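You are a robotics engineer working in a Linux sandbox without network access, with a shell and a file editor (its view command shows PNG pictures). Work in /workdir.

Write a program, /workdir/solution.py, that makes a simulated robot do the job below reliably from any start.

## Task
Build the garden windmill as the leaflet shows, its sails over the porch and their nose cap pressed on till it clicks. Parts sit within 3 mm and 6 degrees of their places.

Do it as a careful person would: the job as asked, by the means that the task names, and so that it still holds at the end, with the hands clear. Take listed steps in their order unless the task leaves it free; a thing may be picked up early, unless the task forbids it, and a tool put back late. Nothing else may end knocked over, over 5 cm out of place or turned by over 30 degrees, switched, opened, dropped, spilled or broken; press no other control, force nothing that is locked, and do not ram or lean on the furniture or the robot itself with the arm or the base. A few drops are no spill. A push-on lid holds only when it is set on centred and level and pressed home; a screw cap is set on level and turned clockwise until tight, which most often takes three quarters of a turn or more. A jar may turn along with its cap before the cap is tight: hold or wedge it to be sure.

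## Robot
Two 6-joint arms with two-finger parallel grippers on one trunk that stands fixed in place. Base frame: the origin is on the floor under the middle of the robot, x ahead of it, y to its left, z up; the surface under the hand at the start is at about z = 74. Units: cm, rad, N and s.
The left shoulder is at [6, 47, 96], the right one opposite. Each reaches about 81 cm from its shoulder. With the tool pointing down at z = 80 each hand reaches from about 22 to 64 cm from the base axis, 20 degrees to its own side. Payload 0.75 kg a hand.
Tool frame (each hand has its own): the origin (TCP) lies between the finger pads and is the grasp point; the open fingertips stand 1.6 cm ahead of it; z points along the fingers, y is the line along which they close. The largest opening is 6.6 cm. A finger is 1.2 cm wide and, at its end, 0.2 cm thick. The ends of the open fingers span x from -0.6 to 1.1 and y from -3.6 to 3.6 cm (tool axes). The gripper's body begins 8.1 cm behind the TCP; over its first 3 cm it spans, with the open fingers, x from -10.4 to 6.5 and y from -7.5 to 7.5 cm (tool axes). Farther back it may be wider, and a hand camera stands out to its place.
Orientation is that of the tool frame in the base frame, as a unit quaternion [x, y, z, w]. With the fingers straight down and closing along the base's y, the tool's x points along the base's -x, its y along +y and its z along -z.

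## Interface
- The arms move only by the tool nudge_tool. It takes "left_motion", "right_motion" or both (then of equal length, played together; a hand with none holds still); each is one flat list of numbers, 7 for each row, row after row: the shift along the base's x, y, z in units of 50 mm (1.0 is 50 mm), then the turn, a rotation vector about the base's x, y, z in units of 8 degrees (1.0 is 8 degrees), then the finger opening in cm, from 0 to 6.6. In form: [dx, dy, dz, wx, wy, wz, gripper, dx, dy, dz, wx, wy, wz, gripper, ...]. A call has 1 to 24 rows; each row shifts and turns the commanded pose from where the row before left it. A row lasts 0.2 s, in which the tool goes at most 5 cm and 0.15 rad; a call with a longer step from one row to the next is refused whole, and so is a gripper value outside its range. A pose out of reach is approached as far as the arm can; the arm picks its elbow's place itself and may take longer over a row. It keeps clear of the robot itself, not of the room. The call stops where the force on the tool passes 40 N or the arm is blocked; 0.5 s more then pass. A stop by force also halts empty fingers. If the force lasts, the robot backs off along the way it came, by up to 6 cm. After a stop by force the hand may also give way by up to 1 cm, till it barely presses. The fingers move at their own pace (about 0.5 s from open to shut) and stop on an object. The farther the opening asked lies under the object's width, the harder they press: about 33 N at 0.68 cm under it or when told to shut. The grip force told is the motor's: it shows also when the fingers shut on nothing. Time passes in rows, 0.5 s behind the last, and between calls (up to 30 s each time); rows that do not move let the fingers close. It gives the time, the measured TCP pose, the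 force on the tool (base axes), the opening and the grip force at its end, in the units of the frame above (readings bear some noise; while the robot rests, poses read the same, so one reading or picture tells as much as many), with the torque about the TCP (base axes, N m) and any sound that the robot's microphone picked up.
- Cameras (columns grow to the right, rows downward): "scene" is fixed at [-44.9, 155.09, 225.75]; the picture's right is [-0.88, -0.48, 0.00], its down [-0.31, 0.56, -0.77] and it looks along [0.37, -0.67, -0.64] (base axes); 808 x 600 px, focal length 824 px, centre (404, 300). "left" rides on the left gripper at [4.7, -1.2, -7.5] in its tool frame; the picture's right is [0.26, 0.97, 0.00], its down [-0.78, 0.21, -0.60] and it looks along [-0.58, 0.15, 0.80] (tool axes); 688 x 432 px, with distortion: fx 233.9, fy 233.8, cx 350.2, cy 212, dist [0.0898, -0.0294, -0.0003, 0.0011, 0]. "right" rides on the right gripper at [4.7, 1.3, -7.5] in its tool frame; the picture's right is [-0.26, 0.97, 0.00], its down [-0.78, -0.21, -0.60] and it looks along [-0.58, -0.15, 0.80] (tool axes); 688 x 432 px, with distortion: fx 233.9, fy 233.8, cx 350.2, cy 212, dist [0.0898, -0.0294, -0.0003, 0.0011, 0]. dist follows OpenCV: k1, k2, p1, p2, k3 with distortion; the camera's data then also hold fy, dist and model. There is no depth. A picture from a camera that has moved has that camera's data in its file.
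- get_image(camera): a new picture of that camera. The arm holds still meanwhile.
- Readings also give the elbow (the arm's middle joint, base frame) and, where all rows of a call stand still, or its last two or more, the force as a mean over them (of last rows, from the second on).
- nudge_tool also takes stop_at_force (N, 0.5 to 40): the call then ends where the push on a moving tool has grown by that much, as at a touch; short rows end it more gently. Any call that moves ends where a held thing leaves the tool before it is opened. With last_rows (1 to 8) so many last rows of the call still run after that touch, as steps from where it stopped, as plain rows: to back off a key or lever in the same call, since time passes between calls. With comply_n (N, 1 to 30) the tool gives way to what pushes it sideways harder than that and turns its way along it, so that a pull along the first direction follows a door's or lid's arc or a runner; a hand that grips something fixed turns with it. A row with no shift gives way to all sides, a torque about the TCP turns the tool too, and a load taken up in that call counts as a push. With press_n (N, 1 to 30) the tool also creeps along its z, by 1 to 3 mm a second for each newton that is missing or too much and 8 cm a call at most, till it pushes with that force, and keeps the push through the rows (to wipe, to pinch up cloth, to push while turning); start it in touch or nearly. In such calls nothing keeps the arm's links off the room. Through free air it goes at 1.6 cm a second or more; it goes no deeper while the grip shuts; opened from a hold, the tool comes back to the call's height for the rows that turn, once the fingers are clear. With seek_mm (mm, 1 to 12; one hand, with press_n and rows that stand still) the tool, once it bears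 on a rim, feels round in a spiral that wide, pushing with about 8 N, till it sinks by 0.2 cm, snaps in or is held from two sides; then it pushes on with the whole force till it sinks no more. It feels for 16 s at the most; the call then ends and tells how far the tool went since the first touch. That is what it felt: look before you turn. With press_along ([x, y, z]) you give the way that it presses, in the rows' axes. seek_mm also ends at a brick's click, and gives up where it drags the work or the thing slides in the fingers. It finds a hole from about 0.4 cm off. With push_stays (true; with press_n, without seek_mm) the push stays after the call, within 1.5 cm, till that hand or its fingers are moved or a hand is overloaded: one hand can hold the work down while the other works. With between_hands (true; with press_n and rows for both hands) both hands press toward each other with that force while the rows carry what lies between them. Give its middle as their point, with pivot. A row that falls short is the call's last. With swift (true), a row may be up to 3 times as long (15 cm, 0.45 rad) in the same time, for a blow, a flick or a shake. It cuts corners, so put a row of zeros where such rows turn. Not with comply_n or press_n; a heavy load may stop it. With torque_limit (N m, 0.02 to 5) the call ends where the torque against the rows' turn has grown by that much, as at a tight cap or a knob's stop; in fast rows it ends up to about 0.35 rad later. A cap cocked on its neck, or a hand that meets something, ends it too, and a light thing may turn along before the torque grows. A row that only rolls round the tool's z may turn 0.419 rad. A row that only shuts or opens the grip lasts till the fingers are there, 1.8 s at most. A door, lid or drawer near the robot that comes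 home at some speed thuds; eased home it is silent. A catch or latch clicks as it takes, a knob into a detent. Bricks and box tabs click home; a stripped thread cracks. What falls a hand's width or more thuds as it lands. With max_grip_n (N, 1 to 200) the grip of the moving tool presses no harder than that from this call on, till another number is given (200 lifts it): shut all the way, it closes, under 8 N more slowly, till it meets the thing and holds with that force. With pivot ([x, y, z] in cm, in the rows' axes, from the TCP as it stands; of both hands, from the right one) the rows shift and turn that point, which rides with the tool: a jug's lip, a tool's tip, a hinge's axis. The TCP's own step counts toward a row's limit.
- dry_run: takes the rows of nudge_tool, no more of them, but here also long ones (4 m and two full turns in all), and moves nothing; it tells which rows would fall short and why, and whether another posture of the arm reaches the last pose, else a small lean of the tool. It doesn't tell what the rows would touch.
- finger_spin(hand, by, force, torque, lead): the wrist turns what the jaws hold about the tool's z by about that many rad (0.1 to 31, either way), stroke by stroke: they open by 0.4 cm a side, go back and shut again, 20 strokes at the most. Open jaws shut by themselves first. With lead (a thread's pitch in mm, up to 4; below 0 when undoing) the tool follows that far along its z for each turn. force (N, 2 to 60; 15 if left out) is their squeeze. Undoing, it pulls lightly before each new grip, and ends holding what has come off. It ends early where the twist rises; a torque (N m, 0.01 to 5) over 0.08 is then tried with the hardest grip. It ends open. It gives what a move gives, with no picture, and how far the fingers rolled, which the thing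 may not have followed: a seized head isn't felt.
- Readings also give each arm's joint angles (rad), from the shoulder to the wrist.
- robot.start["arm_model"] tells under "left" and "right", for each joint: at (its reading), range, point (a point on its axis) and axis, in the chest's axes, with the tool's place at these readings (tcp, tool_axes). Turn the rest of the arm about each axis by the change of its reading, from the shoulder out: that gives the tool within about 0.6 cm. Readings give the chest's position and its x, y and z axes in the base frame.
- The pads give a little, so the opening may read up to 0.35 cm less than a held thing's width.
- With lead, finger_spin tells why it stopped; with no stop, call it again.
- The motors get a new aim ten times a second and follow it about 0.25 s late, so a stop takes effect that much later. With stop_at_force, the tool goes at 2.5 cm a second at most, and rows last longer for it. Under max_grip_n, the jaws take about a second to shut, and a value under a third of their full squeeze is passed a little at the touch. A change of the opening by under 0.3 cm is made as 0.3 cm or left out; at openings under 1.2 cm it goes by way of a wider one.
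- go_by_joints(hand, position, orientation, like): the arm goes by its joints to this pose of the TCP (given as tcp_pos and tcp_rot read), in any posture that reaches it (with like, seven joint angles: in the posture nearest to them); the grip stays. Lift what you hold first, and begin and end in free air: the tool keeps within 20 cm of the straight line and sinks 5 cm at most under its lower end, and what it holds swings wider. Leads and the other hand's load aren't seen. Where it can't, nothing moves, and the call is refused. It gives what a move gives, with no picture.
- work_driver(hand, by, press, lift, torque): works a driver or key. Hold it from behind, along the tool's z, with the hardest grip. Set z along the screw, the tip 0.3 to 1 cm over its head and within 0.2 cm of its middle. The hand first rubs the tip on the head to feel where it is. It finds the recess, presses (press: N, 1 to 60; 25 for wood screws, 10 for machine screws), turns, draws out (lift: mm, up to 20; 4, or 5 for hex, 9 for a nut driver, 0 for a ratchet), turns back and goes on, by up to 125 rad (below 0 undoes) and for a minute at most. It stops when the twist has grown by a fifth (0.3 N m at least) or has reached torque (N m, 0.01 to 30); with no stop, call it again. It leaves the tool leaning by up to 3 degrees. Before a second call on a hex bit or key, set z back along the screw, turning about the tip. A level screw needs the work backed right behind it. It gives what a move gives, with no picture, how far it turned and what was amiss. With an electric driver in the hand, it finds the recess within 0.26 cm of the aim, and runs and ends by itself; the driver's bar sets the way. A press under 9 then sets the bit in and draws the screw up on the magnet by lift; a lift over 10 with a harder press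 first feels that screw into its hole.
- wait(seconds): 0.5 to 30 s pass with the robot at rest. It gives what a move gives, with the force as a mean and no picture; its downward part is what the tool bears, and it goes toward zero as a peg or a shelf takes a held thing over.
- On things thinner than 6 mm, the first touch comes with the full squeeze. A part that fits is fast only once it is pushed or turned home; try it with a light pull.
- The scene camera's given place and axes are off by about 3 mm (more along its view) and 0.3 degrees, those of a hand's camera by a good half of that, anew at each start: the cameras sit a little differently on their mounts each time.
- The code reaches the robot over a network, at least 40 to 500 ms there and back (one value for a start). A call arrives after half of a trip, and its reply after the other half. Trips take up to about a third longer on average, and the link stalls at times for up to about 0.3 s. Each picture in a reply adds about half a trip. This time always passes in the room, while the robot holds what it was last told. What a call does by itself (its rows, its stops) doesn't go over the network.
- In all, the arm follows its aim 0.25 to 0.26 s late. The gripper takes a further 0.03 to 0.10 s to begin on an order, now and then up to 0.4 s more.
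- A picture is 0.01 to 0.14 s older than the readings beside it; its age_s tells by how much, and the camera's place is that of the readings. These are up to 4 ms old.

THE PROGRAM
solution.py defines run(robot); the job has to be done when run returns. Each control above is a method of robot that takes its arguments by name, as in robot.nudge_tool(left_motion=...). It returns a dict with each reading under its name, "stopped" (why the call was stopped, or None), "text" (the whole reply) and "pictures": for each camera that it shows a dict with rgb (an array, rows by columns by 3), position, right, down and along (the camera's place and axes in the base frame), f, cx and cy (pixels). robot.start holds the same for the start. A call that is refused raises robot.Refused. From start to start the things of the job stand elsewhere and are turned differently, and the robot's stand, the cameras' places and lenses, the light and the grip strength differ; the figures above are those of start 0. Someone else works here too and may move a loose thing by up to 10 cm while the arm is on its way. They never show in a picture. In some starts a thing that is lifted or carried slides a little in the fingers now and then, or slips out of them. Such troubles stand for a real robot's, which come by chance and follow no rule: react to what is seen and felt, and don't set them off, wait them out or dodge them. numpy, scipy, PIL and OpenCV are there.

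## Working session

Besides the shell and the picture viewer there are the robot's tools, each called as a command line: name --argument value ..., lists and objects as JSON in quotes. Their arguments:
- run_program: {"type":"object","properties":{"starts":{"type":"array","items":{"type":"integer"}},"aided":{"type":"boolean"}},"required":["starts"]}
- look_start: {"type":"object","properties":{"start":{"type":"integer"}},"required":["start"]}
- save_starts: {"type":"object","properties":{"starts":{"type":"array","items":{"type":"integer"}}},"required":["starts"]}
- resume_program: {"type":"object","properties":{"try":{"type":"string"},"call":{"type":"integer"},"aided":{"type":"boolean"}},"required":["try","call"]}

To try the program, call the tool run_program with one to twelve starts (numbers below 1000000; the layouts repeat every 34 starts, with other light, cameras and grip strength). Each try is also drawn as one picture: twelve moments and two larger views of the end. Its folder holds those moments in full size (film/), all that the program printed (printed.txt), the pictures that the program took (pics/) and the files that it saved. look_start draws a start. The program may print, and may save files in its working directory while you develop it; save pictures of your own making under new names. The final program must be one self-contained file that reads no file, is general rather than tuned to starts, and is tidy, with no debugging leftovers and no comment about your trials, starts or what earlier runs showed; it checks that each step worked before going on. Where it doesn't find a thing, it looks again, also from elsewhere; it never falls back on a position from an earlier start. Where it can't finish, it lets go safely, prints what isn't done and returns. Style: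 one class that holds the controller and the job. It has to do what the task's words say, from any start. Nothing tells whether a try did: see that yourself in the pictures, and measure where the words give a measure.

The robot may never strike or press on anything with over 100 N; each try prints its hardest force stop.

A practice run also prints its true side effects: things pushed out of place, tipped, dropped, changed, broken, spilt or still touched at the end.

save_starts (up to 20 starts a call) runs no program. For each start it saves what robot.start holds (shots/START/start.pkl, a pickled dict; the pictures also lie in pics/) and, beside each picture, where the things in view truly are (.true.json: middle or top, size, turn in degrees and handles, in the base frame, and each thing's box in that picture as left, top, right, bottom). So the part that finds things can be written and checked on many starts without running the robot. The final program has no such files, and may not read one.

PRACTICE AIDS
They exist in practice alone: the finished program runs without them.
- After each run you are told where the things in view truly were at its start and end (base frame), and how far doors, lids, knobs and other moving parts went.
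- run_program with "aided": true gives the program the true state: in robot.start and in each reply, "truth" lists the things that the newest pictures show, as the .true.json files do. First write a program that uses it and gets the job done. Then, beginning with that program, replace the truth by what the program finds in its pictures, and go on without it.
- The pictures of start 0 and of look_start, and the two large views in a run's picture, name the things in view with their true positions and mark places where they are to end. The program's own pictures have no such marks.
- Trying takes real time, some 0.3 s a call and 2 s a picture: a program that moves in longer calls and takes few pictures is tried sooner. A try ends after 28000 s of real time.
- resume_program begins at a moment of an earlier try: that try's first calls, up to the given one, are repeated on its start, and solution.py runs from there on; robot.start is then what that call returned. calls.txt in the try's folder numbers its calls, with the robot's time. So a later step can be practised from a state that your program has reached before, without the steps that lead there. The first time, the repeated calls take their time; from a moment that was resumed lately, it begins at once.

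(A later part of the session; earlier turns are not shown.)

```bash
cd /workdir && cat src/e_belief.py
```

```text
# ---------------------------------------------------------------- the job

RAILINGS = [f"railing {k + 1}" for k in range(8)]
STOREYS = ["large", "medium", "small"]
SAILS = ["cream", "red"]
FIXTURES = ["rack", "block", "leaflet"]
STEPS = ["porch", "deck"] + RAILINGS + STOREYS + ["floor", "shaft", "roof", "cream", "red", "finial", "nose"]
SEATS = dict(
    porch=("foot", move(0, -5.77, 1.2)), deck=("foot", move(z=5.8)), large=("deck", move(z=1.8)),
    medium=("large", move(z=4.4)), small=("medium", move(z=4.2)), floor=("small", move(z=4.0)),
    shaft=("floor", move(0, 2.85, 2.6) @ spin(X, np.pi / 2)), roof=("floor", move(z=1.8)),
    cream=("shaft", move(z=7.6)), red=("shaft", upright(0, 0, 8.8, np.pi / 2)),
    finial=("roof", move(z=3.05)), nose=("shaft", move(z=10.0)))
LOOKALIKES = dict(foot=4, deck=2, porch=2, floor=2, roof=2, large=2, medium=2, small=2)
RIMS = dict(porch=[0.6], railing=[0.6], deck=[1.4], large=[1.4], medium=[1.4], small=[1.4], floor=[1.4], shaft=[0.8],
            roof=[1.6, 0.8], cream=[3.3, 2.4, 1.2], red=[2.1, 1.2], finial=[1.05], nose=[0.9])
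LEADING = dict(shaft=move(0, -0.8, 4) @ spin(X, -np.pi / 2))
SLOTS = [spin(Z, k * np.pi / 4) @ move(0, -7.7, 0.9) for k in range(8)]
SEARCH_ORDER = ["red", "leaflet", "deck", "rack", "cream", "floor", *STOREYS, "roof", "block", "porch", "finial", "nose"]
OUTLOOKS = ((30, 13, -15, -5), (40, 13, -15, 4), (50, 14, -18, 17), (52, 38, -15, 15), (42, 42, -15, 3), (30, 42, -15, -5))
STAND_OFF = 3.5
LIFT = 3.5
SLIP = (0.3, 0.03, 0.3, 0.02, 0.15, 0.02)

ARM_DOUBTS = dict(base=(0.35, 0.35, 0.35, 0.007, 0.007, 0.007), offsets=(0.015, 0.015, 0.015, 0.045, 0.04, 0.045),
                  mount=(0.17, 0.17, 0.35, 0.003, 0.003, 0.003), sway=(0.025, 0.025, 0.025, 0.002, 0.002, 0.002))
ON_TABLE = (1.5, 1.5, 0.02, 0.002, 0.002, 0.2)


class Windmill:
    """The controller and the job."""

    def __init__(self, robot):
        self.robot = robot
        self.random = np.random.default_rng(0)
        self.parts, self.arms, self.seats, self.outline = {}, {}, dict(SEATS), None
        names = [(hand, kind) for hand in HANDS for kind in ARM_DOUBTS] + ["foot"] + STEPS + FIXTURES
        self.slots = {name: slice(6 * k, 6 * k + 6) for k, name in enumerate(names)}
        self.doubt = np.zeros((6 * len(names), 6 * len(names)))
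        for hand in HANDS:
            joints = np.delete(robot.start["arm_model"][hand]["at"], 2) * JOINT_SIGNS[hand]
            mount = inv(SHOULDERS[hand] @ joint_frames(joints)[-1]) @ camera_pose(robot.start["pictures"][hand])
            self.arms[hand] = Bag(base=SHOULDERS[hand], offsets=np.zeros(6), mount=mount, sway=np.eye(4),
                                  told_mount=mount, joints=joints, aim=joints, in_step=False, parked=False,
                                  opening=WIDEST, width=WIDEST, load=None)
        self.doubt_arms()

    # ------------------------------------------------------------ what is believed to be where

    def doubt_arms(self):
        for hand in HANDS:
            for kind, spread in ARM_DOUBTS.items():
                self.tie((hand, kind), np.diag(np.square(spread)))

    def tie(self, name, noise, source=None):
        """Makes the error of a state that of `source`, a linear map of all errors, plus noise."""
        slot = self.slots[name]
        source = np.zeros((6, len(self.doubt))) if source is None else source
        shared = source @ self.doubt
        self.doubt[slot], self.doubt[:, slot] = shared, shared.T
        self.doubt[slot, slot] = shared @ source.T + noise

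    def loosen(self, name, spread, axes=np.eye(4)):
        """Allows that a part, with what rests on it, has moved by about this much, in axes given from its own."""
        root = np.zeros((len(self.doubt), 6))
        for other in self.pile(name):
            root[self.slots[other]] = adjoint(inv(self.pose_of(other)) @ self.pose_of(name) @ axes) * spread
        self.doubt += root @ root.T

    def pile(self, name):
        """A part and all that rests on it."""
        return [name] + [top for other, part in self.parts.items() if part.on == name for top in self.pile(other)]

    def pass_to(self, name, hand):
        """Takes a part to ride with this hand from now on, or with none."""
        part, pose, motion = self.parts[name], self.pose_of(name), self.part_motion(name)
        self.arms[hand or part.hand].load = hand and name
        if hand:
            pose, motion, part.on = inv(self.camera(hand)) @ pose, motion - self.hand_motion(hand, pose), None
        part.pose, part.hand = pose, hand
        self.tie(name, 0, motion)

    def enter(self, name, pose, spread, on=None, axes=np.eye(4)):
        """Takes a part to be at this pose, resting on another part or else on the table."""
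        source = adjoint(inv(pose) @ self.pose_of(on)) @ self.part_motion(on) if on else None
        self.parts[name] = Bag(model=MODELS[name.split()[0]], pose=pose, hand=None, on=on, seated=False)
        self.tie(name, 0, source)
        self.loosen(name, spread, axes)

    def set_down(self, name, pose, spread):
        """Takes a part to rest at about this pose, on the table or on a pair of sails that lies there."""
        corners = apply(pose, MODELS[name.split()[0]].corners)
        sole = corners[corners[:, Z] < corners[:, Z].min() + 0.05]
        on, level = None, TABLE
        for sails in SAILS if name in ("finial", "nose") else ():
            for height in (0.35, 0.55, 1.2) if sails in self.parts else ():
                probe = apply(inv(self.pose_of(sails)), [(*sole.mean(0)[:2], TABLE + height - 0.1)])
                if distance_to(MODELS[sails].bulk, probe) < 0.05:
                    on, level = sails, TABLE + height
        axes = inv(pose) @ move(*sole.mean(0))
        self.enter(name, shifted(pose, (level - sole[:, Z].min()) * UP),
                   (spread, spread, 0.15 if on else 0.02, 0.002, 0.002, 0.08), axes=axes)
        self.parts[name].on = on

    def set_joints(self, hand, joints):
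        """Notes a new posture; the part of the arm's error that depends on posture fades with the change."""
        arm, slot = self.arms[hand], self.slots[hand, "sway"]
        kept = np.exp(-length(joints - arm.joints) / 0.6)
        arm.joints, arm.sway = joints, twist(kept * untwist(arm.sway))
        self.tie((hand, "sway"), (1 - kept ** 2) * np.diag(np.square(ARM_DOUBTS["sway"])),
                 kept * np.eye(len(self.doubt))[slot])

    def tool(self, hand, joints=None):
        arm = self.arms[hand]
        return arm.base @ joint_frames((arm.joints if joints is None else joints) + arm.offsets)[-1] @ arm.sway

    def camera(self, hand, joints=None):
        return self.tool(hand, joints) @ self.arms[hand].mount

    def joints_for(self, hand, tool):
        arm = self.arms[hand]
        return solve_joints(inv(arm.base) @ tool @ inv(arm.sway)) - arm.offsets

    def pose_of(self, name):
        """A part's pose in the base frame; that of a held part is kept from the hand's camera."""
        part = self.parts[name]
        return self.camera(part.hand) @ part.pose if part.hand else part.pose

    def hand_motion(self, hand, pose):
        """How all errors move a pose that rides with the hand's camera, in that pose's axes."""
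        arm, motion, into = self.arms[hand], np.zeros((6, len(self.doubt))), inv(pose)
        for kind, axes in (("base", arm.base), ("sway", self.tool(hand)), ("mount", self.camera(hand))):
            motion[:, self.slots[hand, kind]] = adjoint(into @ axes)
        motion[:, self.slots[hand, "offsets"]] = joint_motion(arm.joints + arm.offsets, inv(arm.base) @ pose)
        return motion

    def part_motion(self, name):
        """How all errors move a part, in its own axes."""
        hand = self.parts[name].hand
        motion = self.hand_motion(hand, self.pose_of(name)) if hand else np.zeros((6, len(self.doubt)))
        motion[:, self.slots[name]] = np.eye(6)
        return motion

    def correct(self, motion, information, pull):
        """The Kalman update for evidence about the twist that `motion` maps the errors to."""
        shared = self.doubt @ motion.T
        gain = shared @ inv(np.eye(len(motion)) + information @ motion @ shared)
        self.doubt -= gain @ information @ shared.T
        self.doubt = (self.doubt + self.doubt.T) / 2
        steps = (gain @ pull).reshape(-1, 6)
        for name, step, change in zip(self.slots, steps, twist(steps)):
            if name in self.parts:
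                self.parts[name].pose = self.parts[name].pose @ change
            elif isinstance(name, tuple):
                arm, kind = vars(self.arms[name[0]]), name[1]
                arm[kind] = arm[kind] + step if kind == "offsets" else arm[kind] @ change

    # ------------------------------------------------------------ seeing

    def snap(self, hand):
        """A new picture from a hand's camera, with the fingers masked."""
        arm = self.arms[hand]
        view = develop(self.robot.get_image(camera=hand)["pictures"][hand])
        self.set_joints(hand, solve_joints(inv(SHOULDERS[hand]) @ view.pose @ inv(arm.told_mount)))
        view.hand, view.joints, view.pose, view.whole = hand, arm.joints, self.camera(hand), view.free.copy()
        view.jaws = [(JAW, inv(view.pose) @ self.tool(side) @ np.diag([1, flip, 1, 1]) @ move(y=self.arms[side].width / 2))
                     for side in HANDS for flip in (1, -1)]
        for corners in (FINGER, KNUCKLE):
            for jaw in np.split(jaw_points(corners, arm.width), 2):
                blank_out(view, view.free, apply(inv(arm.mount), jaw), 5)
        return view

    def recall(self, view):
        """Puts the belief about an arm into the posture in which it took this picture."""
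        self.set_joints(view.hand, view.joints)
        view.pose = self.camera(view.hand)

    def scene(self, view, name, pose):
        """A part at this pose and, behind it in the list, the parts that may overlap it in the picture."""
        into = inv(view.pose)
        bodies = [(self.parts[name].model if name in self.parts else MODELS[name], into @ pose)]
        bodies += [(part.model, into @ self.pose_of(other)) for other, part in self.parts.items() if other != name]
        bodies += view.jaws
        boxes = [project(view, apply(at, thing.corners)) for thing, at in bodies]
        return [body for body, corners in zip(bodies, boxes)
                if (corners.min(0) <= boxes[0].max(0)).all() and (corners.max(0) >= boxes[0].min(0)).all()]

    def observe(self, view, name, guess=None, upset=None):
        """Fits a part to a picture and, if it is found there, learns from it. Gives the fit or None.

        An upset is a spread and axes by which the part may have moved; it counts if the picture clearly says so.
        """
        view.pose, pose = self.camera(view.hand), self.pose_of(name)
        if self.parts[name].hand == view.hand:
            view = Bag(**{**vars(view), "free": view.whole})
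        motion = self.part_motion(name) - self.hand_motion(view.hand, pose)
        noise = self.fit_noise(view, self.parts[name].model, pose)
        spread, bodies = motion @ self.doubt @ motion.T + noise, self.scene(view, name, pose)
        if guess is None:
            fit = fit_body(view, bodies, spread, self.random)
        else:
            fit = fit_body(view, [(self.parts[name].model, guess)], 100 * noise, self.random)
            fit.pull += fit.information @ untwist(inv(pose) @ view.pose @ guess)
        moved = 0
        for scale in (0.3, 1, 1) if upset else ():
            root = adjoint(upset[1]) * upset[0] * scale
            other = fit_body(view, bodies, spread + root @ root.T, self.random)
            if other and other.quality > 0.28 and (not fit or other.weights.sum() > 1.25 * fit.weights.sum() + 2):
                fit, moved = other, scale
        if moved:
            self.trace("upset", name, moved, fit.step)
            self.loosen(name, np.multiply(upset[0], moved), upset[1])
        if fit:
            fit.found = fit.quality > 0.22
            if fit.found:
                damping = inv(np.eye(6) + fit.information @ noise)
                self.correct(motion, damping @ fit.information, damping @ fit.pull)
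        return fit

    def look(self, hand, **upsets):
        """Takes a picture and learns from every part in it, the largest first and those that may have moved last."""
        view, ranks = self.snap(hand), {}
        for name, part in self.parts.items():
            points = apply(inv(view.pose) @ self.pose_of(name), part.model.bulk.points)
            pixels = project(view, points)
            pixels = pixels[lookup(view.whole if part.hand else view.free, pixels) > 0]
            if len(pixels) > 2 and name != "leaflet" and length(points).min() < 45:
                ranks[name] = name in upsets, -length(np.ptp(pixels, axis=0))
        view.fits = {name: self.observe(view, name, upset=upsets.get(name)) for name in sorted(ranks, key=ranks.get)}
        view.found = [name for name, fit in view.fits.items() if fit and fit.found]
        return view

    def pin(self, motion, off, spread):
        """Learns that a twist, believed to be `off`, is in fact nil within this spread."""
        information = np.diag(np.power(spread, -2.0))
        self.correct(motion, information, -information @ off)

    @staticmethod
    def fit_noise(view, thing, pose):
        """The error that a fit keeps however many edges it has, from blur and flaws of the model."""
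        middle = (thing.low + thing.high) / 2
        sight = place_of(inv(pose) @ view.pose) - middle
        across = 0.004 + 0.1 * length(sight) / view.f
        noise = np.diag(np.repeat([across ** 2, (0.001 + 0.7 * across / thing.radius) ** 2], 3))
        noise[:3, :3] += np.outer(sight, sight) * (0.7 * across / thing.radius) ** 2
        return adjoint(move(*middle)) @ noise @ adjoint(move(*middle)).T

    def mark_claimed(self, views, but=(), under=()):
        """Marks what known parts account for; those named as `under` count as ground to stand on."""
        for view in views:
            view.pose, view.unclaimed, view.ground = self.camera(view.hand, view.joints), view.free.copy(), view.wood.copy()
            for name, part in self.parts.items():
                mask = np.ones_like(view.free) if name in (*but, *under) else view.unclaimed
                for corners, _ in part.model.bulk.shapes:
                    blank_out(view, mask, apply(inv(view.pose) @ self.pose_of(name), corners), 1)
                for paint in np.unique(part.model.paints, axis=0) if name in under else ():
                    like = likeness(view, view.tone[mask == 0], paint, np.float32(1))
                    view.ground[mask == 0] = np.maximum(view.ground[mask == 0], like)

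    def on_table(self, points, margin=0.5):
        if self.outline is None:
            return ahead(points)
        return (points[..., :2] @ self.outline[:, :2].T + self.outline[:, 2]).max(-1) < -margin

    def locate(self, views, name, rests=(np.eye(4),), slack=1.0):
        """The best place for a thing by colours and edges, or None if there is no good one."""
        thing, best = MODELS[name] if name in MODELS else self.parts[name].model, None
        for rest in rests:
            for found in search(views, thing, rest, self.random, self.on_table):
                root = adjoint(inv(rest)) * (0.3, 0.3, 0.15, 0.01, 0.01, 0.02 + 0.2 / thing.radius) * slack
                fits = [fit_body(view, self.scene(view, name, found.pose), root @ root.T, self.random)
                        for view in found.views if found.score > -0.1]
                found.fits = [fit for fit in fits if fit]
                if found.fits:
                    found.quality = sum(fit.weights.sum() for fit in found.fits) / (20 + sum(len(fit.weights) for fit in found.fits))
                    found.merit = found.quality + 0.5 * found.score
                    self.trace("cand", name, place_of(found.pose)[:2], yaw_of(found.pose) / DEG, found.score, found.quality)
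                    if found.merit > (best.merit if best else 0.1):
                        best = found
        if best:
            best.pose = best.pose @ twist(max(best.fits, key=lambda fit: fit.quality * fit.weights.sum()).step)
        return best

    def learn_from(self, views, names):
        for view in views:
            self.recall(view)
            for name in names:
                self.observe(view, name)

    def face_right_way(self, views, name, turns):
        """Turns the belief about a nearly symmetric part the way the colours say; gives how clearly they do."""
        ways, misses = spin(Z, np.arange(turns) * 2 * np.pi / (turns * self.parts[name].model.turns)), 0
        for view in views:
            view.pose = self.camera(view.hand, view.joints)
            (thing, pose), *others = self.scene(view, name, self.pose_of(name))
            misses += mismatches(view, [[(thing, pose @ way)] + others for way in ways], apply(pose, thing.corners))
        self.relabel(name, ways[misses.argmin()])
        return np.diff(np.sort(misses))[0]

    def relabel(self, name, turn):
        """Gives a part new axes, as where a turn leaves it the same."""
        self.parts[name].pose = self.parts[name].pose @ turn
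        self.tie(name, 0, adjoint(inv(turn)) @ np.eye(len(self.doubt))[self.slots[name]])

    def anchor_cameras(self, views):
        """Finds the foot with each hand's camera, which sets the arms' geometry roughly right."""
        self.mark_claimed(views)
        sightings = []
        for hand in HANDS:
            finds = [self.locate([view], "foot", slack=3) for view in views if view.hand == hand]
            found = max(filter(None, finds), key=lambda found: found.merit * len(found.fits[0].weights) ** 0.3)
            sightings.append((found.views[0], inv(found.views[0].pose) @ found.pose))
        pose = sightings[0][0].pose @ sightings[0][1]
        for _ in range(2):
            self.doubt_arms()
            self.enter("foot", upright(*place_of(pose)[:2], TABLE, yaw_of(pose)), np.multiply(ON_TABLE, (4, 4, 1, 1, 1, 1)))
            for view, seen in sightings:
                self.recall(view)
                quarters = round((yaw_of(pose) - yaw_of(view.pose @ seen)) / (np.pi / 2))
                self.observe(view, "foot", seen @ spin(Z, quarters * np.pi / 2))
            self.learn_from(views, ["foot"])
            pose = self.pose_of("foot")
        self.mark_claimed(views)
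        self.outline = table_outline(views)

    def discover(self, views, name):
        """Looks for a thing in the pictures and enters it, with whatever it carries."""
        self.mark_claimed(views, under=SAILS if name in ("finial", "nose") else ())
        found = self.locate(views, "full " + name if name in ("rack", "block") else name,
                            slack=6 if name == "leaflet" else 1.5)
        if found:
            self.set_down(name, upright(*place_of(found.pose)[:2], TABLE, yaw_of(found.pose)), 3 if name == "leaflet" else 0.3)
            if name in LOOKALIKES:
                self.face_right_way(found.views, name, LOOKALIKES[name])
            carried = dict(rack=dict(zip(RAILINGS, RACK_PLACES)), block=dict(shaft=move(z=0.6))).get(name, {})
            for other, seat in carried.items():
                self.enter(other, self.pose_of(name) @ seat, (0.05, 0.03, 0.02, 0.01, 0.005, 0.01), on=name)
            self.learn_from(found.views, [name, *carried])
            return found

    def trace(self, *what):
        pass
```

```bash
cd /workdir && cat src/f_motion.py src/g_plan.py src/h_job.py
```

```text
    # ------------------------------------------------------------ moving

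    def note(self, reply):
        """Takes in the readings of a reply; the TCP's place refines the rounded joint angles."""
        for hand, arm in self.arms.items():
            joints = np.delete(reply[f"{hand}_joint angles"], 2) * JOINT_SIGNS[hand]
            tcp = place_of(joint_frames(joints)[-1])
            rest = reply[f"{hand}_tcp_pos"] - place_of(SHOULDERS[hand]) - tcp
            self.set_joints(hand, joints + np.linalg.pinv(joint_motion(joints, move(*tcp))[:3]) @ rest)
            arm.width = reply[f"{hand}_grip_width"]
        return reply

    def drive(self, **aims):
        """Sends the aims of one arm's joints, or of both arms', as rows."""
        tracks = {hand: np.vstack([self.arms[hand].aim, rows]) for hand, rows in aims.items()}
        cuts = np.ceil(np.max([strides(track, 4.5, 0.14) for track in tracks.values()], axis=0) + 1e-9)
        times = np.cumsum(np.r_[0, np.repeat(1 / cuts, cuts.astype(int))])
        for first in range(0, len(times) - 1, 24):
            orders = {}
            for hand, track in tracks.items():
                track = resample(track, np.arange(len(track)), times[first:first + 25])
                shifts, turns = tool_steps(track)
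                self.arms[hand].aim = track[-1]
                rows = np.c_[shifts / 5, turns / (8 * DEG), np.full(len(shifts), self.arms[hand].opening)]
                orders[f"{hand}_motion"] = rows.ravel().tolist()
            reply = self.note(self.robot.nudge_tool(**orders))
            if reply["stopped"] or any("out of reach" in key for key in reply):
                for hand in aims:
                    self.arms[hand].aim, self.arms[hand].in_step = self.arms[hand].joints, False
                raise RuntimeError(f"the move was cut short ({reply['stopped'] or 'out of reach'})")
        return reply

    def set_aim(self, hand, aim):
        """Sets the aims of the joints exactly, or by rows where the robot declines that."""
        pose, arm = SHOULDERS[hand] @ joint_frames(aim)[-1], self.arms[hand]
        try:
            reply = self.note(self.robot.go_by_joints(
                hand=hand, position=place_of(pose).tolist(), orientation=Rotation.from_matrix(pose[:3, :3]).as_quat().tolist(),
                like=np.insert(aim * JOINT_SIGNS[hand], 2, 0).tolist()))
        except self.robot.Refused as why:
            self.trace("refused", why)
            return self.drive(**{hand: [aim]})
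        arm.aim, arm.in_step = (arm.joints, False) if reply["stopped"] else (aim, True)
        if reply["stopped"]:
            raise RuntimeError(f"the move was cut short ({reply['stopped']})")
        return reply

    def set_jaws(self, hand, opening):
        arm = self.arms[hand]
        if opening != arm.opening:
            arm.opening = opening
            self.drive(**{hand: [arm.aim]})

    def posture(self, hand, tool):
        joints = self.joints_for(hand, tool)
        if np.min(joint_room(joints)) < -0.1:
            raise RuntimeError("a pose is out of reach")
        return joints

    def follow(self, hand, postures, pace):
        """Goes through these postures at so many cm a row, starting and ending gently."""
        arm = self.arms[hand]
        if not arm.in_step:
            self.set_aim(hand, aims_for(arm.joints, 0))
        track = np.vstack([arm.joints, postures])
        marks = np.cumsum(np.r_[0, strides(track, pace, 0.13) + 1e-9])
        speeds = np.ones(int(marks[-1]) + 2)
        speeds[[0, -1]] = 0.5
        track = resample(track, marks, np.cumsum(np.r_[0, speeds]) * marks[-1] / speeds.sum())
        ways = np.clip(np.diff(track, axis=0) / 0.0005, -1, 1)
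        arm.parked = False
        return self.drive(**{hand: aims_for(track, np.vstack([0.8 * ways[0], ways]))})

    def glide(self, hand, tool, pace=1.0):
        """Takes the tool straight to this pose."""
        start = self.tool(hand) @ PAD
        way = start @ twist(np.linspace(0, untwist(inv(start) @ tool @ PAD), 13)[1:]) @ inv(PAD)
        return self.follow(hand, self.posture(hand, way), pace)

    def edge_to(self, hand, joints, straight=False):
        """A short, exact move. To go straight after a turn of direction, it first takes up the friction."""
        start = self.arms[hand].joints
        ways = np.clip((joints - start) / 0.001, -1, 1)
        if straight:
            self.set_aim(hand, aims_for(start, 0.7 * ways))
        return self.set_aim(hand, aims_for(joints, ways))

    def poise(self, hand, tool, back):
        """Brings the tool exactly to a pose in free air, every joint coming from the side that `back` lies on."""
        goal = self.posture(hand, tool)
        away = self.posture(hand, shifted(tool, back)) - goal
        self.edge_to(hand, goal + np.copysign(np.maximum(np.abs(away), RUN_UP), away))
        self.edge_to(hand, goal)

    # ------------------------------------------------------------ planning

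    def obstacles(self, but=()):
        return [(part.model.bulk, self.pose_of(name)) for name, part in self.parts.items() if name not in but]

    def arm_balls(self, hand, postures, balls):
        """Centres, for each posture, and radii of the forearm's balls and of these, which ride with the tool."""
        arm = self.arms[hand]
        frames = joint_frames(postures + arm.offsets)
        centres = [apply(arm.base @ frames[j], some[:, :3]) for j, some in ((3, FOREARM_BALLS), (5, balls))]
        return np.concatenate(centres, -2), np.r_[FOREARM_BALLS[:, 3], balls[:, 3]]

    def clearance(self, hand, postures, balls, obstacles):
        """For each posture, how near the arm comes to the obstacles, the table or the rest of the robot."""
        centres, radii = self.arm_balls(hand, postures, balls)
        gap = np.minimum(gaps(centres, radii, obstacles + [(PLATFORM, np.eye(4))]), (centres[..., Z] - radii).min(1) - TABLE)
        other = self.arms[OTHER[hand]]
        theirs, sizes = self.arm_balls(OTHER[hand], other.joints, np.vstack([HAND_BALLS, finger_balls(other.width)]))
        for centre, size in zip(theirs, sizes):
            near = length(centres[:, -1] - centre) < 35
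            gap[near] = np.minimum(gap[near], (length(centres[near] - centre) - radii).min(1) - size - 0.5)
        return gap

    def body(self, hand):
        """The balls that stand for a hand and what it holds."""
        arm = self.arms[hand]
        if not arm.load:
            return hand_balls(max(arm.width, arm.opening))
        return np.vstack([hand_balls(arm.width), load_balls(self.parts[arm.load].model, self.hold(hand))])

    def hold(self, hand):
        """The pose of the held part in the tool's axes."""
        return self.arms[hand].mount @ self.parts[self.arms[hand].load].pose

    def route(self, hand, goal):
        """Postures that lead to the goal well clear of everything."""
        arm = self.arms[hand]
        balls, obstacles = self.body(hand), self.obstacles([arm.load])
        ends = np.array([arm.joints, goal])
        tools, least = self.tool(hand, ends), self.clearance(hand, ends, balls, obstacles)
        rises = sorted(np.ndindex(5, 5), key=sum)
        for attempt in range(400):
            shifts = np.outer(np.array([0, 4, 9, 16, 25])[list(rises[attempt % len(rises)])], UP)
            shifts += self.random.normal(size=(2, 3)) * min(attempt // len(rises), 4) * (3, 3, 1)
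            detours = np.clip(self.joints_for(hand, shifted(tools, shifts)), JOINT_LOW, JOINT_HIGH)
            track = np.vstack([ends[0], np.where(shifts.any(1)[:, None], detours, ends), ends[1]])
            track = resample(track, np.arange(4), np.linspace(0, 3, 25))
            marks = np.cumsum(np.r_[0, strides(track, 1, 0.07) + 1e-9])
            gone = np.linspace(0, marks[-1], int(marks[-1]) + 2)
            track = resample(track, marks, gone)
            needed = np.minimum(1.8, np.minimum(least[0] + 0.25 * gone, least[1] + 0.25 * gone[::-1]) - 0.3)
            if all((self.clearance(hand, track[some], balls, obstacles) > needed[some]).all()
                   for some in (np.s_[1::6], np.s_[:])):
                return track
        raise RuntimeError("there is no clear way")

    def travel(self, hand, goal, pace=3.5):
        self.follow(hand, self.route(hand, goal), pace)

    def park(self, hand):
        if not self.arms[hand].parked:
            self.travel(hand, PARKED)
            self.arms[hand].parked = True

    def viewpoints(self, hand, point, distance):
        """Clear postures in which the hand's camera has this point just beyond the fingertips."""
        heading, pitch, roll = np.mgrid[0:360:20, -20:90:20, -150:151:75].reshape(3, -1) * DEG
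        tools = spin(Z, heading) @ spin(Y, np.pi - pitch) @ spin(Z, roll)
        target = self.arms[hand].mount @ spin(X, 20 * DEG) @ move(z=distance)
        postures = self.joints_for(hand, shifted(tools, point - place_of(tools @ target)))
        postures = postures[joint_room(postures) > 0.1]
        return postures[self.clearance(hand, postures, hand_balls(WIDEST), self.obstacles()) > 2.5]

    def strain(self, hand, tools, out):
        """The cost of holding these tool poses and of leaving them by `out`; infinite beyond the joints' range."""
        stations = np.array([tools, shifted(tools, out), drawn_back(tools, out, STAND_OFF)])
        room = joint_room(self.joints_for(hand, stations)).min(0)
        return np.where(room > 0.02, 1.5 * np.exp(-np.abs(room) / 0.15), np.inf)

    def has_room(self, hand, grip, thing, pose, out, obstacles):
        """Whether the open hand can come to this grip on a thing at this pose, and leave it."""
        tools = drawn_back(pose @ grip.pose, out, np.array([0, 0.4, 1])[:, None] * STAND_OFF)
        return self.clearance(hand, self.joints_for(hand, tools), hand_balls(grip.opening),
                              obstacles + [(thing.bulk, pose)]).min() > 0.1

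    def choose(self, name, goals, out, costs=0, source=None, obstacles=None):
        """The best hand, grip and goal for taking a part to one of these poses, or None."""
        thing, options = self.parts[name].model, []
        source = self.pose_of(name) if source is None else source
        obstacles = self.obstacles([name]) if obstacles is None else obstacles
        holds = np.array([grip.pose for grip in thing.grips])
        for hand in HANDS:
            taking = self.strain(hand, source @ holds, LIFT * UP) + [grip.cost for grip in thing.grips]
            usable = np.flatnonzero(np.isfinite(taking))
            total = taking[usable] + self.strain(hand, goals[:, None] @ holds[usable], out) + np.reshape(costs, (-1, 1))
            options += [(total[k, g], hand, k, usable[g]) for k, g in np.argwhere(np.isfinite(total))]
        free = {}
        for cost, hand, k, g in sorted(options):
            if (hand, g) not in free:
                free[hand, g] = self.has_room(hand, thing.grips[g], thing, source, UP, obstacles)
            if free[hand, g] and self.has_room(hand, thing.grips[g], thing, goals[k], out, obstacles):
                return Bag(cost=cost, hand=hand, grip=thing.grips[g], number=k)

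    # ------------------------------------------------------------ handling parts

    def survey(self):
        """Pictures of the whole table from both hands."""
        views = []
        for x, y, heading, pitch in OUTLOOKS:
            for hand, side in zip(HANDS, (1, -1)):
                tool = upright(x, side * y, 106, side * heading * DEG) @ spin(Y, np.pi - pitch * DEG)
                self.travel(hand, solve_joints(inv(SHOULDERS[hand]) @ tool))
                views.append(self.snap(hand))
        return views

    def take_stock(self):
        views = self.survey()
        self.anchor_cameras(views)
        for name in SEARCH_ORDER:
            self.discover(views, name)
        self.learn_from(views, [name for name in self.parts if name != "leaflet"])
        for name, turns in LOOKALIKES.items():
            self.face_right_way(views, name, turns)

    def seat_of(self, name):
        base, seat = self.seats[name]
        return self.pose_of(base) @ seat

    def entry(self, name):
        """Axes at the end of a part's way into its seat; z points back along that way."""
        return self.seat_of(name) @ LEADING.get(name, np.eye(4))

    def off_seat(self, name):
        """The twist by which a part lies off its seat, in the axes of its entry."""
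        return untwist(inv(self.entry(name)) @ self.pose_of(name) @ LEADING.get(name, np.eye(4)))

    def over_seat(self, hand, height, aside=(0, 0)):
        """The tool's pose that holds its part so far out from the seat."""
        name = self.arms[hand].load
        return shifted(self.seat_of(name), self.entry(name)[:3, :3] @ (*aside, height)) @ inv(self.hold(hand))

    def check_load(self, hand):
        """Sees how the part lies in the fingers now."""
        name, pad = self.arms[hand].load, inv(self.hold(hand)) @ PAD
        self.loosen(name, (0.01, 0.003, 0.01, 0.001, 0.005, 0.001), pad)
        if name not in self.look(hand, **{name: (SLIP, pad)}).found:
            raise RuntimeError(f"the {name} is not in the hand")

    def clamp(self, name, hand, grip):
        """Shuts the jaws on a part, which they centre and square up between them."""
        self.set_jaws(hand, 0)
        if abs(self.arms[hand].width - grip.width + 0.1) > 0.3:
            raise RuntimeError(f"the jaws missed the {name}")
        self.pass_to(name, hand)
        pad = grip.pose @ PAD
        self.loosen(name, (0.02, 0.2, 0.02, 0.05, 0.005, 0.05), pad)
        motion = np.zeros((6, len(self.doubt)))
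        motion[:, self.slots[name]] = adjoint(inv(pad))
        motion[:, self.slots[hand, "mount"]] = adjoint(inv(self.parts[name].pose @ pad))
        self.pin(motion, untwist(inv(PAD) @ self.hold(hand) @ pad), (9, 0.015, 9, 0.02 / grip.width, 9, 0.006))

    def pick(self, name, hand, grip):
        arm, part = self.arms[hand], self.parts[name]
        self.park(OTHER[hand])
        arm.opening = WIDEST
        self.travel(hand, self.posture(hand, drawn_back(self.pose_of(name) @ grip.pose, UP, STAND_OFF)))
        self.loosen(name, (0.05, 0.05, 0.01, 0.002, 0.002, 0.01))
        view = self.look(hand)
        if name not in view.found:
            del self.parts[name]
            self.park(hand)
            self.discover(self.survey(), name)
            return self.mount(name)
        arm.opening = grip.opening
        self.glide(hand, drawn_back(self.pose_of(name) @ grip.pose, UP, 1.0))
        self.edge_to(hand, self.posture(hand, self.pose_of(name) @ grip.pose))
        self.look(hand)
        self.trace("at grip", untwist(inv(self.pose_of(name) @ grip.pose @ PAD) @ self.tool(hand) @ PAD))
        base = part.on
        self.clamp(name, hand, grip)
        if base:
            self.loosen(base, (0.1, 0.1, 0.005, 0.001, 0.001, 0.015))
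        self.glide(hand, shifted(self.tool(hand), LIFT * UP), 0.7)
        self.check_load(hand)
        self.trace("held", arm.width, untwist(inv(PAD) @ self.hold(hand) @ grip.pose @ PAD))

    def thread(self, hand, rim, free):
        """Taps the held part on a rim, each time where the opening most likely is, till it goes in."""
        name, bias = self.arms[hand].load, np.zeros(2)
        guesses = self.random.normal(size=(500, 2)) * self.random.choice([0.04, 0.04, 0.08, 0.14], (500, 1))
        guesses[0] = 0
        weights = np.ones(len(guesses))
        for tap in range(30):
            spot = guesses[(fits_in(guesses[:, None] - guesses, 0.025) @ weights).argmax() * (tap > 0)]
            for _ in range(3):
                if free:
                    self.poise(hand, self.over_seat(hand, rim + 0.2, spot + bias), 0.5 * self.entry(name)[:3, Z])
                else:
                    self.edge_to(hand, self.posture(hand, self.over_seat(hand, rim + 0.2, spot + bias)), tap > 0)
                if tap % 4 == 0:
                    self.check_load(hand)
                miss = self.off_seat(name)[:2] - spot
                bias -= 0.5 * miss
                self.trace("hover", spot, self.off_seat(name))
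                if not free or np.abs(miss).max() < 0.04:
                    break
            self.edge_to(hand, self.posture(hand, self.over_seat(hand, rim - 0.5, spot + bias)))
            off = self.off_seat(name)
            self.trace("tap", rim, off)
            if off[Z] < rim - 0.22:
                return off[:2] + bias
            weights *= 1 - 0.9 * fits_in(guesses - off[:2], 0.015)
        raise RuntimeError(f"the {name} does not go in")

    def let_go(self, hand, grip, out):
        name = self.arms[hand].load
        self.pass_to(name, None)
        self.set_jaws(hand, grip.opening)
        self.glide(hand, drawn_back(self.tool(hand), out, STAND_OFF))
        self.loosen(name, (0.07, 0.07, 0.07, 0.02, 0.02, 0.02))
        self.set_jaws(hand, WIDEST)
        return name in self.look(hand).found

    def mount(self, name):
        part, rims = self.parts[name], RIMS[name.split()[0]]
        turns = spin(Z, np.arange(part.model.turns) * 2 * np.pi / part.model.turns)
        out = self.entry(name)[:3, Z]
        plan = self.choose(name, self.seat_of(name) @ turns, out * (rims[0] + 2))
        if not plan:
            raise RuntimeError(f"no hand can take the {name} to its place")
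        hand = plan.hand
        self.trace("plan", name, hand, plan.cost, plan.grip.width, plan.grip.pose[Z, X])
        if self.pick(name, hand, plan.grip):
            return True
        self.relabel(name, inv(turns[plan.number]))
        self.travel(hand, self.posture(hand, self.over_seat(hand, rims[0] + 2)), 2.5)
        self.check_load(hand)
        self.glide(hand, self.over_seat(hand, rims[0] + 1))
        for rim in rims:
            spot = self.thread(hand, rim, rim == rims[0])
        self.edge_to(hand, self.posture(hand, self.over_seat(hand, -0.2, spot)))
        self.trace("home", self.off_seat(name))
        for more in (0.5, 1.0):
            self.edge_to(hand, self.posture(hand, shifted(self.tool(hand), -more * out)))
            self.trace("home", self.off_seat(name))
        seen = self.let_go(hand, plan.grip, out)
        self.trace("left", name, seen, self.off_seat(name))
        part.on, part.seated = self.seats[name][0], True
        return True
```

```bash
cd /workdir && cat dev/mk.sh dev/debug.py dev/show.py dev/ed.py dev/lib.py dev/plan0.py tmp/exp.py
```

```text
#!/bin/sh
# mk.sh [extra files]: solution.py = src + extras
cd /workdir && cat src/*.py "$@" > solution.py && python -c "import ast;ast.parse(open('/workdir/solution.py').read())"

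# ---- dev harness
import pickle, time, os, traceback
np.set_printoptions(precision=2, suppress=True, linewidth=220)
class Counted:
    def __init__(s, r, n=0): s.r, s.n, s.start, s.Refused, s.last = r, n, r.start, r.Refused, r.start
    truth = (); watch = ()
    def __getattr__(s, k):
        def f(**kw):
            s.n += 1
            out = getattr(s.r, k)(**kw)
            if k != 'get_image': s.last = out
            elif 'truth' in out: s.truth = out['truth']
            for l in out['text'].split('\n'):
                if k != 'get_image' and not l.startswith(('time', 'left_', 'right_', 'chest', 'left joints', 'right joints')): log('NOTE', l[:160])
            return out
        return f
LOG = open('log.txt', 'w'); R = None
def log(*a):
    print(R.n if R else 0, *[('%.2f' % x if isinstance(x, float) else x) for x in a], file=LOG, flush=True)
Windmill.trace = lambda s, *a: (a[0] != 'cand' or R.n > 40) and log(*a)
_look, _snap = Windmill.look, Windmill.snap
def look(w, hand, *a, **k):
    v = _look(w, hand, *a, **k); v.pose = w.camera(hand)
    pts = [(n, visible_edges(v, w.scene(v, n, w.pose_of(n))).pixels.astype(np.float32), f.quality) for n, f in v.fits.items() if f]
    pickle.dump(dict(pts=pts, pose=v.pose, f=v.f, centre=v.centre, light=v.light, hand=hand, arm=w.arms[hand], free=cv2.imencode('.png', v.free)[1],
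                     parts={n: w.pose_of(n) for n in w.parts}), open('v%04d.pkl' % R.n, 'wb'))
    log('  look', hand, ' '.join('%s:%d' % (n[:3] + n[8:], f.quality * 100) for n, f in v.fits.items() if f))
    for n in R.watch:
        if n in w.parts and R.truth:
            m = w.parts[n].model; c = apply(w.pose_of(n), [(m.low + m.high) / 2])[0]; t = min(R.truth, key=lambda t: length(t['centre'] - c))
            if length(t['centre'] - c) < 2.5: log('    true', t['name'][-8:], t['centre'], t['yaw'], t['tilt'], t['foot_top_z'], 'err', c - t['centre'])
    return v
def snap(w, hand):
    v = _snap(w, hand); cv2.imwrite('v%04d.jpg' % R.n, v.rgb[..., ::-1], [cv2.IMWRITE_JPEG_QUALITY, 95, cv2.IMWRITE_JPEG_SAMPLING_FACTOR, cv2.IMWRITE_JPEG_SAMPLING_FACTOR_444]); return v
Windmill.look, Windmill.snap = look, snap
def save(w, tag):
    d = {k: v for k, v in vars(w).items() if k != 'robot'}
    d['parts'] = {n: Bag(**{**vars(p), 'model': None}) for n, p in w.parts.items()}
    pickle.dump((R.n, d), open('state%04d.pkl' % R.n, 'wb')); log('=====', tag, 'cpu', round(time.process_time()))
def begin(robot, resume=None):
    global R
    R = Counted(robot)
    if not resume: return Windmill(R)
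    w = Windmill.__new__(Windmill); R.n, d = pickle.load(open(resume, 'rb')); vars(w).update(d); w.robot = R
    for n, p in w.parts.items(): p.model = MODELS[n.split()[0]]
    return w
import cv2,numpy as np,pickle,sys,glob,os
# show.py run cols scale crop|- calls...   (call with suffix r = raw)
run,cols,sc,crop=sys.argv[1],int(sys.argv[2]),float(sys.argv[3]),sys.argv[4]
box=np.array([0,0,688,432] if crop=='-' else [190,40,510,300] if crop=='c' else list(map(int,crop.split(','))))
ims=[]
for a in sys.argv[5:]:
    if '_' in a: run=a; continue
    f='/workdir/runs/%s/v%04d'%(run.replace('_','_start'),int(a.rstrip('r')))
    im=cv2.resize(cv2.imread(f+'.jpg')[box[1]:box[3],box[0]:box[2]],None,fx=sc,fy=sc,interpolation=cv2.INTER_CUBIC if sc>1 else cv2.INTER_AREA)
    if os.path.exists(f+'.pkl') and a[-1]!='r':
        for n,uv,q in pickle.load(open(f+'.pkl','rb'))['pts']:
            for p in (uv-box[:2]+.5)*sc-.5: cv2.circle(im,tuple(int(round(v*16)) for v in p),10 if sc<1.5 else 14,(255,255,0) if q>.22 else (255,0,255),-1,cv2.LINE_AA,4)
    cv2.putText(im,run[4:]+':'+a,(3,16),0,.6,(0,255,0),2); ims.append(im)
while len(ims)%cols: ims.append(ims[0]*0)
cv2.imwrite('/workdir/tmp/a.png',np.vstack([np.hstack(ims[i:i+cols]) for i in range(0,len(ims),cols)]))
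import re
def sub(f,old,new,count=1):
    p='/workdir/src/'+f+'.py' if '/' not in f else f; s=open(p).read()
    assert old in s, (f,old[:70])
    open(p,'w').write(s.replace(old,new) if count==0 else s.replace(old,new,count))
def put(f,new,after=None):
    """replace (or insert after `after`) each def in `new`"""
    p='/workdir/src/'+f+'.py'; s=open(p).read()
    ind=re.match(r'\n*( *)',new).group(1)
    def span(name):
        m=re.search(r'^(%s@\w+\n)?%sdef %s\(.*?(?=^%s\S|^\S|\Z)'%(ind,ind,name,ind),s,re.S|re.M)
        return m and m.span()
    for m in re.finditer(r'^(?:%s@\w+\n)?%sdef (\w+)\(.*?(?=^%s\S|\Z)'%(ind,ind,ind),new,re.S|re.M):
        name=m.group(1); body=m.group(0).rstrip()+('\n\n' if ind else '\n\n\n'); sp=span(name)
        if sp: s=s[:sp[0]]+body+s[sp[1]:]
        else:
            e=span(after)[1] if after else len(s); s=s[:e]+body+s[e:]
        after=name
    open(p,'w').write(s)
def drop(f,name,ind='    '):
    p='/workdir/src/'+f+'.py'; s=open(p).read()
    m=re.search(r'^(%s@\w+\n)?%sdef %s\(.*?(?=^%s\S|^\S|\Z)'%(ind,ind,name,ind),s,re.S|re.M)
    open(p,'w').write(s[:m.start()]+s[m.end():])
import os
os.environ.setdefault('OPENBLAS_NUM_THREADS','1')
import glob,pickle,time,sys,json
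exec(compile(''.join(open(f).read() for f in sorted(glob.glob('/workdir/src/*.py'))),'/workdir/tmp/all.py','exec'))
open('/workdir/tmp/all.py','w').write(''.join(open(f).read() for f in sorted(glob.glob('/workdir/src/*.py'))))
np.set_printoptions(precision=2,suppress=True,linewidth=200)
def sdir(s): return glob.glob(f'/workdir/runs/01[567]_start{s}')[0]
def sheet(ims,cols,size,name='/workdir/tmp/a.png'):
    out=[]
    for im in ims:
        s=min(size[0]/im.shape[1],size[1]/im.shape[0]); im=cv2.resize(im,None,fx=s,fy=s,interpolation=cv2.INTER_AREA)
        out.append(cv2.copyMakeBorder(im,0,max(0,size[1]-im.shape[0]),0,max(0,size[0]-im.shape[1]),0)[:size[1],:size[0]])
    while len(out)%cols: out.append(np.zeros_like(out[0]))
    cv2.imwrite(name,np.vstack([np.hstack(out[i:i+cols]) for i in range(0,len(out),cols)]))
def draw(rgb,pts,box=None,scale=2,label=''):
    """pts: list of (pixels, weights)"""
    if box is None: box=np.array([0,0,rgb.shape[1],rgb.shape[0]])
    box=np.array(box)
    im=cv2.resize(rgb[box[1]:box[3],box[0]:box[2],::-1],None,fx=scale,fy=scale,interpolation=cv2.INTER_CUBIC)
    for uv,w in pts:
        for i,p in enumerate((uv-box[:2]+.5)*scale-.5):
            cv2.circle(im,tuple(int(round(v*16)) for v in p),16,(255,255,0) if w is None or w[i]>0.25 else (255,0,255),-1,cv2.LINE_AA,4)
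    cv2.putText(im,label,(4,18),0,.6,(0,255,0),2)
    return im
TRUE={'windmill foot':'foot','porch':'porch','stage deck':'deck','white railing':'railing','large thatched storey':'large','medium thatched storey':'medium','small thatched storey':'small','green cap floor':'floor','windshaft':'shaft','cap roof':'roof','cream sail pair':'cream','red sail pair':'red','red finial':'finial','yellow nose cap':'nose','nose cap':'nose'}
class Fake:
    def __init__(s,n):
        s.start=pickle.load(open(f'/workdir/shots/{n}/start.pkl','rb')); s.k={'left':0,'right':0}; s.n=n; s.truth={}
    def get_image(s,camera):
        r=pickle.load(open(f'{sdir(s.n)}/{camera}{s.k[camera]}.pkl','rb')); s.k[camera]+=1
        for t in r['truth']:
            s.truth[TRUE.get(t['name'],t['name'])]=upright(*t['centre'][:2],t['foot_top_z'][0],t['yaw']*DEG)
            if t['name'] not in TRUE: s.other=t
        return r
def overlay(w,v,scale=2,box=None,label='',names=None):
    pts=[]; v.pose=w.camera(v.hand,v.joints)
    for n in names or w.parts:
        e=visible_edges(v,w.scene(v,n,w.pose_of(n)))
        if len(e.pixels)>3: pts.append((e.pixels,edge_strength(v,e,1)[0].max(1)))
    return draw(v.rgb,pts,box,scale,label)
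from lib import *
L=pickle.load(open('/workdir/tmp/layouts.pkl','rb'))
def world(s):
    w=Windmill(Fake(s)); P,w.outline=L[s]
    for n,(p,on) in P.items(): w.parts[n]=Bag(model=MODELS[n.split()[0]],pose=p,hand=None,on=on,seated=False)
    for h in HANDS: w.arms[h].joints=PARKED
    return w
if __name__=='__main__':
  for s in range(34):
    w=world(s); t=time.time(); out=[]
    for k,n in enumerate(RAILINGS): w.seats[n]=('deck',SLOTS[k])
    for n in STEPS:
        m=w.parts[n].model
        if n not in w.parts: continue
        turns=spin(Z,np.arange(m.turns)*2*np.pi/m.turns)
        p=w.choose(n,w.seat_of(n)@turns,w.entry(n)[:3,Z]*(RIMS[n.split()[0]][0]+2))
        out.append(p.hand[0]+str(min(9,int(p.cost*3))) if p else '--'); w.parts[n].pose=w.seat_of(n)
        if 'nose' not in w.parts and n=='finial': break
    print('%2d'%s,place_of(w.pose_of('foot'))[:2].round(),'%4d'%(yaw_of(w.pose_of('foot'))/DEG),*out,round(time.time()-t,1))

def run(robot):
    w=begin(robot); w.take_stock()
    for hand in HANDS:
        w.park(OTHER[hand])
        for n in ['foot','deck','porch','railing 3','large','medium','small','floor','shaft','roof','cream','red','finial','nose']:
            if n not in w.parts: continue
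            m=w.parts[n].model; p=apply(w.pose_of(n),[(m.low+m.high)/2+(0,0,2*(n=='shaft'))])[0]
            if n!='foot' and (p[1]>0)!=(hand=='left'): continue
            Q=w.viewpoints(hand,p,13.5+min(m.radius,8)*.4)
            if not len(Q): continue
            d=unit(place_of(w.camera(hand,Q))-p); ok=d[:,2]>.15; Q,d=Q[ok],d[ok]
            if not len(Q): continue
            pick=[d[:,2].argmax()]
            for k in range(4): pick.append((d@d[pick].T).max(1).argmin())
            for k in dict.fromkeys(pick):
                try: w.travel(hand,Q[k]); w.look(hand)
                except RuntimeError as e: log(n,e)
```

```bash
cd /workdir && grep -v cand runs/026_start28/log.txt | cut -c1-170 | head -80; ls runs/026_start28 | head
```

```text
29   look left foo:47 dec:45 rac:25 rai2:34 rai8:37 rai4:30 rai6:33 por:40 rai1:14 rai3:9 rai5:13 rai7:18
31   look left foo:19 dec:35 flo:42 blo:50 roo:33 por:36 red:25 nos:8 cre:47
33   look left foo:22 red:36 flo:40 roo:24 cre:46 nos:11
36   look left foo:24 cre:42 rac:35 flo:39 rai6:35 dec:34 red:31 rai8:5 rai7:3 rai4:8 rai5:2
38   look left foo:29 cre:38 flo:54 sha:19 roo:33 blo:42 red:27 fin:7
40   look left dec:47 rac:22 lar:53 foo:24 rai7:32 rai5:27 sma:47 rai8:37 rai6:31 rai4:34 rai3:26 rai2:51 rai1:8
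43   look left dec:31 med:58 lar:47 rac:19
46   look left dec:22 rac:26 rai8:25 rai6:22 rai4:12 foo:29
48   look left dec:33 red:30 cre:36
50   look left dec:38 foo:29 rac:22 red:35 por:38 rai8:21 rai6:23
53   look left rac:31 dec:39 foo:33 rai4:29 rai6:36 rai2:23 rai3:33 por:52 rai1:18 rai5:31 rai8:36 lar:65
55   look left foo:24 dec:35 red:31 por:35
57   look left rac:30 dec:39 foo:46 rai4:37 rai6:38 por:36 rai3:33 lar:44 sma:57 rai8:10 rai5:13
60   look left dec:42 foo:30 por:34 cre:27 roo:35 red:33 nos:42
62   look left rac:28 foo:28 rai6:22 rai4:25 rai8:35 rai2:13 por:41 flo:27 roo:31
64   look left rac:30 dec:41 sma:32 rai4:39 rai1:47 rai2:29 rai3:37 rai5:34 rai7:28 med:35 lar:55 rai8:21
66   look left rac:27 foo:29 dec:42 rai1:37 rai3:39 rai5:33 rai7:26 rai2:37 rai4:35 rai6:35 rai8:32 por:41
68   look left rac:29 sma:40 rai2:38 rai1:26 rai4:32 rai3:29 foo:48 dec:34 rai5:35 rai6:15 rai7:41 lar:46 med:57 rai8:31
71   look left rac:30 sma:30 foo:29 rai5:32 rai8:40 rai3:34 rai6:41 rai1:35 rai7:37 rai4:20 rai2:25
74   look left rac:26 dec:37 rai1:42 rai3:33 rai5:29 rai7:28 rai8:44 sma:40 med:47 rai6:39 rai4:34 rai2:45
76   look left dec:46 lar:38 med:36
79   look left lar:41 rac:28 med:47 dec:26 rai3:8 rai1:1 rai5:10 rai7:6
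82   look left lar:37 med:52
84   look left lar:20 dec:49
87   look left lar:16 dec:40 rac:26 med:40 rai7:8
90   look left med:29 rac:39 rai7:37 rai5:36 sma:34 rai3:16 rai4:20
92   look left med:44 lar:49 dec:42 rac:29 sma:56 rai3:8 rai5:11 rai7:13 rai1:3 rai2:6 rai4:8 rai6:12 rai8:12 por:34
95   look left dec:38 med:44 lar:47
97   look left sma:42 med:39 lar:56
100   look left med:35 rac:30 sma:52 rai7:25 rai8:24 rai5:28 rai6:23 rai3:16 rai4:13 rai1:8 rai2:6
102   look left rac:25 med:31 sma:30 dec:48 foo:44 rai3:36 rai5:36 rai7:33 rai4:37 rai6:33 rai8:33 por:35
104   look left rac:29 sma:51 foo:35 rai7:36 rai5:32 rai8:31 rai6:31 rai3:6 rai4:14 rai1:7
106   look left rac:35 sma:39 foo:34 med:49 lar:44 rai1:30 dec:32 rai3:33 rai5:27 rai4:28 rai6:27 rai8:24 rai2:41 por:56
109   look left sma:30
112   look left med:41 sma:35 rac:29 foo:37 dec:53 rai5:35 rai1:31 rai3:32 rai6:41 rai2:28 rai4:28 rai8:29
115   look right foo:56 cre:46 dec:55 flo:53 roo:52 rac:30 rai6:12 fin:14 rai4:17
118   look right foo:30 flo:44 rac:40 rai2:19 roo:21 rai4:26 nos:5 rai1:38
121   look right foo:28 flo:46 red:41 cre:48 dec:39 por:55 roo:53 nos:17 blo:82 fin:1
124   look right foo:33 dec:46 rac:28 por:50 rai6:36 rai4:50 rai8:24 rai3:43 rai5:41 rai7:31
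126   look right foo:30 dec:50 rac:42 rai6:28 rai4:31 rai2:30 rai5:31 rai3:22 rai1:35
128   look right foo:42 cre:54 roo:39 blo:53 flo:46 red:72 fin:11
131   look right foo:22 roo:51 flo:44 rac:29 por:46 nos:14
133   look right cre:58 foo:39 flo:50 roo:42 dec:38 rac:30 red:62 rai2:29 rai4:27 rai6:22 rai8:26
135   look right foo:16 cre:59 roo:48 blo:72 flo:39 sha:44 red:43
137   look right foo:34 cre:39 flo:41 roo:51 sha:34 blo:65 nos:25 fin:12 red:42
139   look right blo:8 cre:37 fin:10 sha:24
141   look right blo:73 sha:30 red:54
144   look right sha:34 cre:45 red:49 blo:59 foo:36 roo:36 flo:51 fin:3 nos:9
146   look right sha:23 blo:60 cre:43 foo:39 roo:37 fin:3 flo:50 nos:27
149   look right blo:53 sha:32
152   look right cre:50 foo:43 roo:45 flo:56 red:47 fin:4
155   look right cre:48 roo:42 blo:64 sha:39 nos:34 flo:75 red:66
158   look right cre:31 foo:37 roo:38 flo:53 por:43 nos:19
161   look right roo:52 blo:57 sha:32 nos:26
164   look right cre:53 roo:38 red:54 foo:33 flo:55 fin:7
166   look right cre:39 foo:31 flo:55 blo:55 red:59 roo:53 fin:7 nos:18
169   look right cre:49 flo:47 roo:58 red:44 blo:48 sha:39 fin:6 nos:23
172   look right cre:46 blo:66 foo:39 flo:46 sha:17 red:54 roo:33 fin:4
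175   look right cre:49 red:55 roo:25 blo:63 sha:49 fin:16
178   look right cre:42 foo:35 red:54 fin:20
181   look right red:44 cre:53 blo:63 roo:59 flo:54 fin:7
184   look right red:47 cre:56
187   look right red:49 cre:55 foo:80 flo:55
189   look right red:52
191   look right cre:65 red:43
193   look right cre:48 red:53 blo:59 fin:15
195   look right cre:39 blo:64 sha:8 roo:30 foo:27 fin:5 flo:30 red:59
198   look right roo:35 cre:46 blo:55 sha:40 fin:4 red:52
200   look right cre:47 red:58 blo:54 sha:47 roo:12 fin:4
202   look right cre:45 roo:33 sha:9 blo:64 flo:52 fin:6 nos:2
204   look right cre:53 flo:42 roo:35 blo:68 nos:40 fin:8
207   look right foo:36 flo:55 rac:43 nos:20 rai2:17
209   look right roo:59 foo:38 flo:57 cre:63 red:51 blo:59 nos:30
212   look right flo:61 foo:26 nos:31 blo:68 roo:42
215   look right cre:54 red:44 flo:38 roo:55 blo:65 foo:26 nos:35 fin:5
calls.txt
film
film.png
log.txt
pics
printed.txt
solution.py
v0003.jpg
v0006.jpg
v0008.jpg
```

```bash
cd /workdir && python dev/show.py 026_28 2 1.3 - 31 33 43 46 84 135
```

```text
(no output)
```

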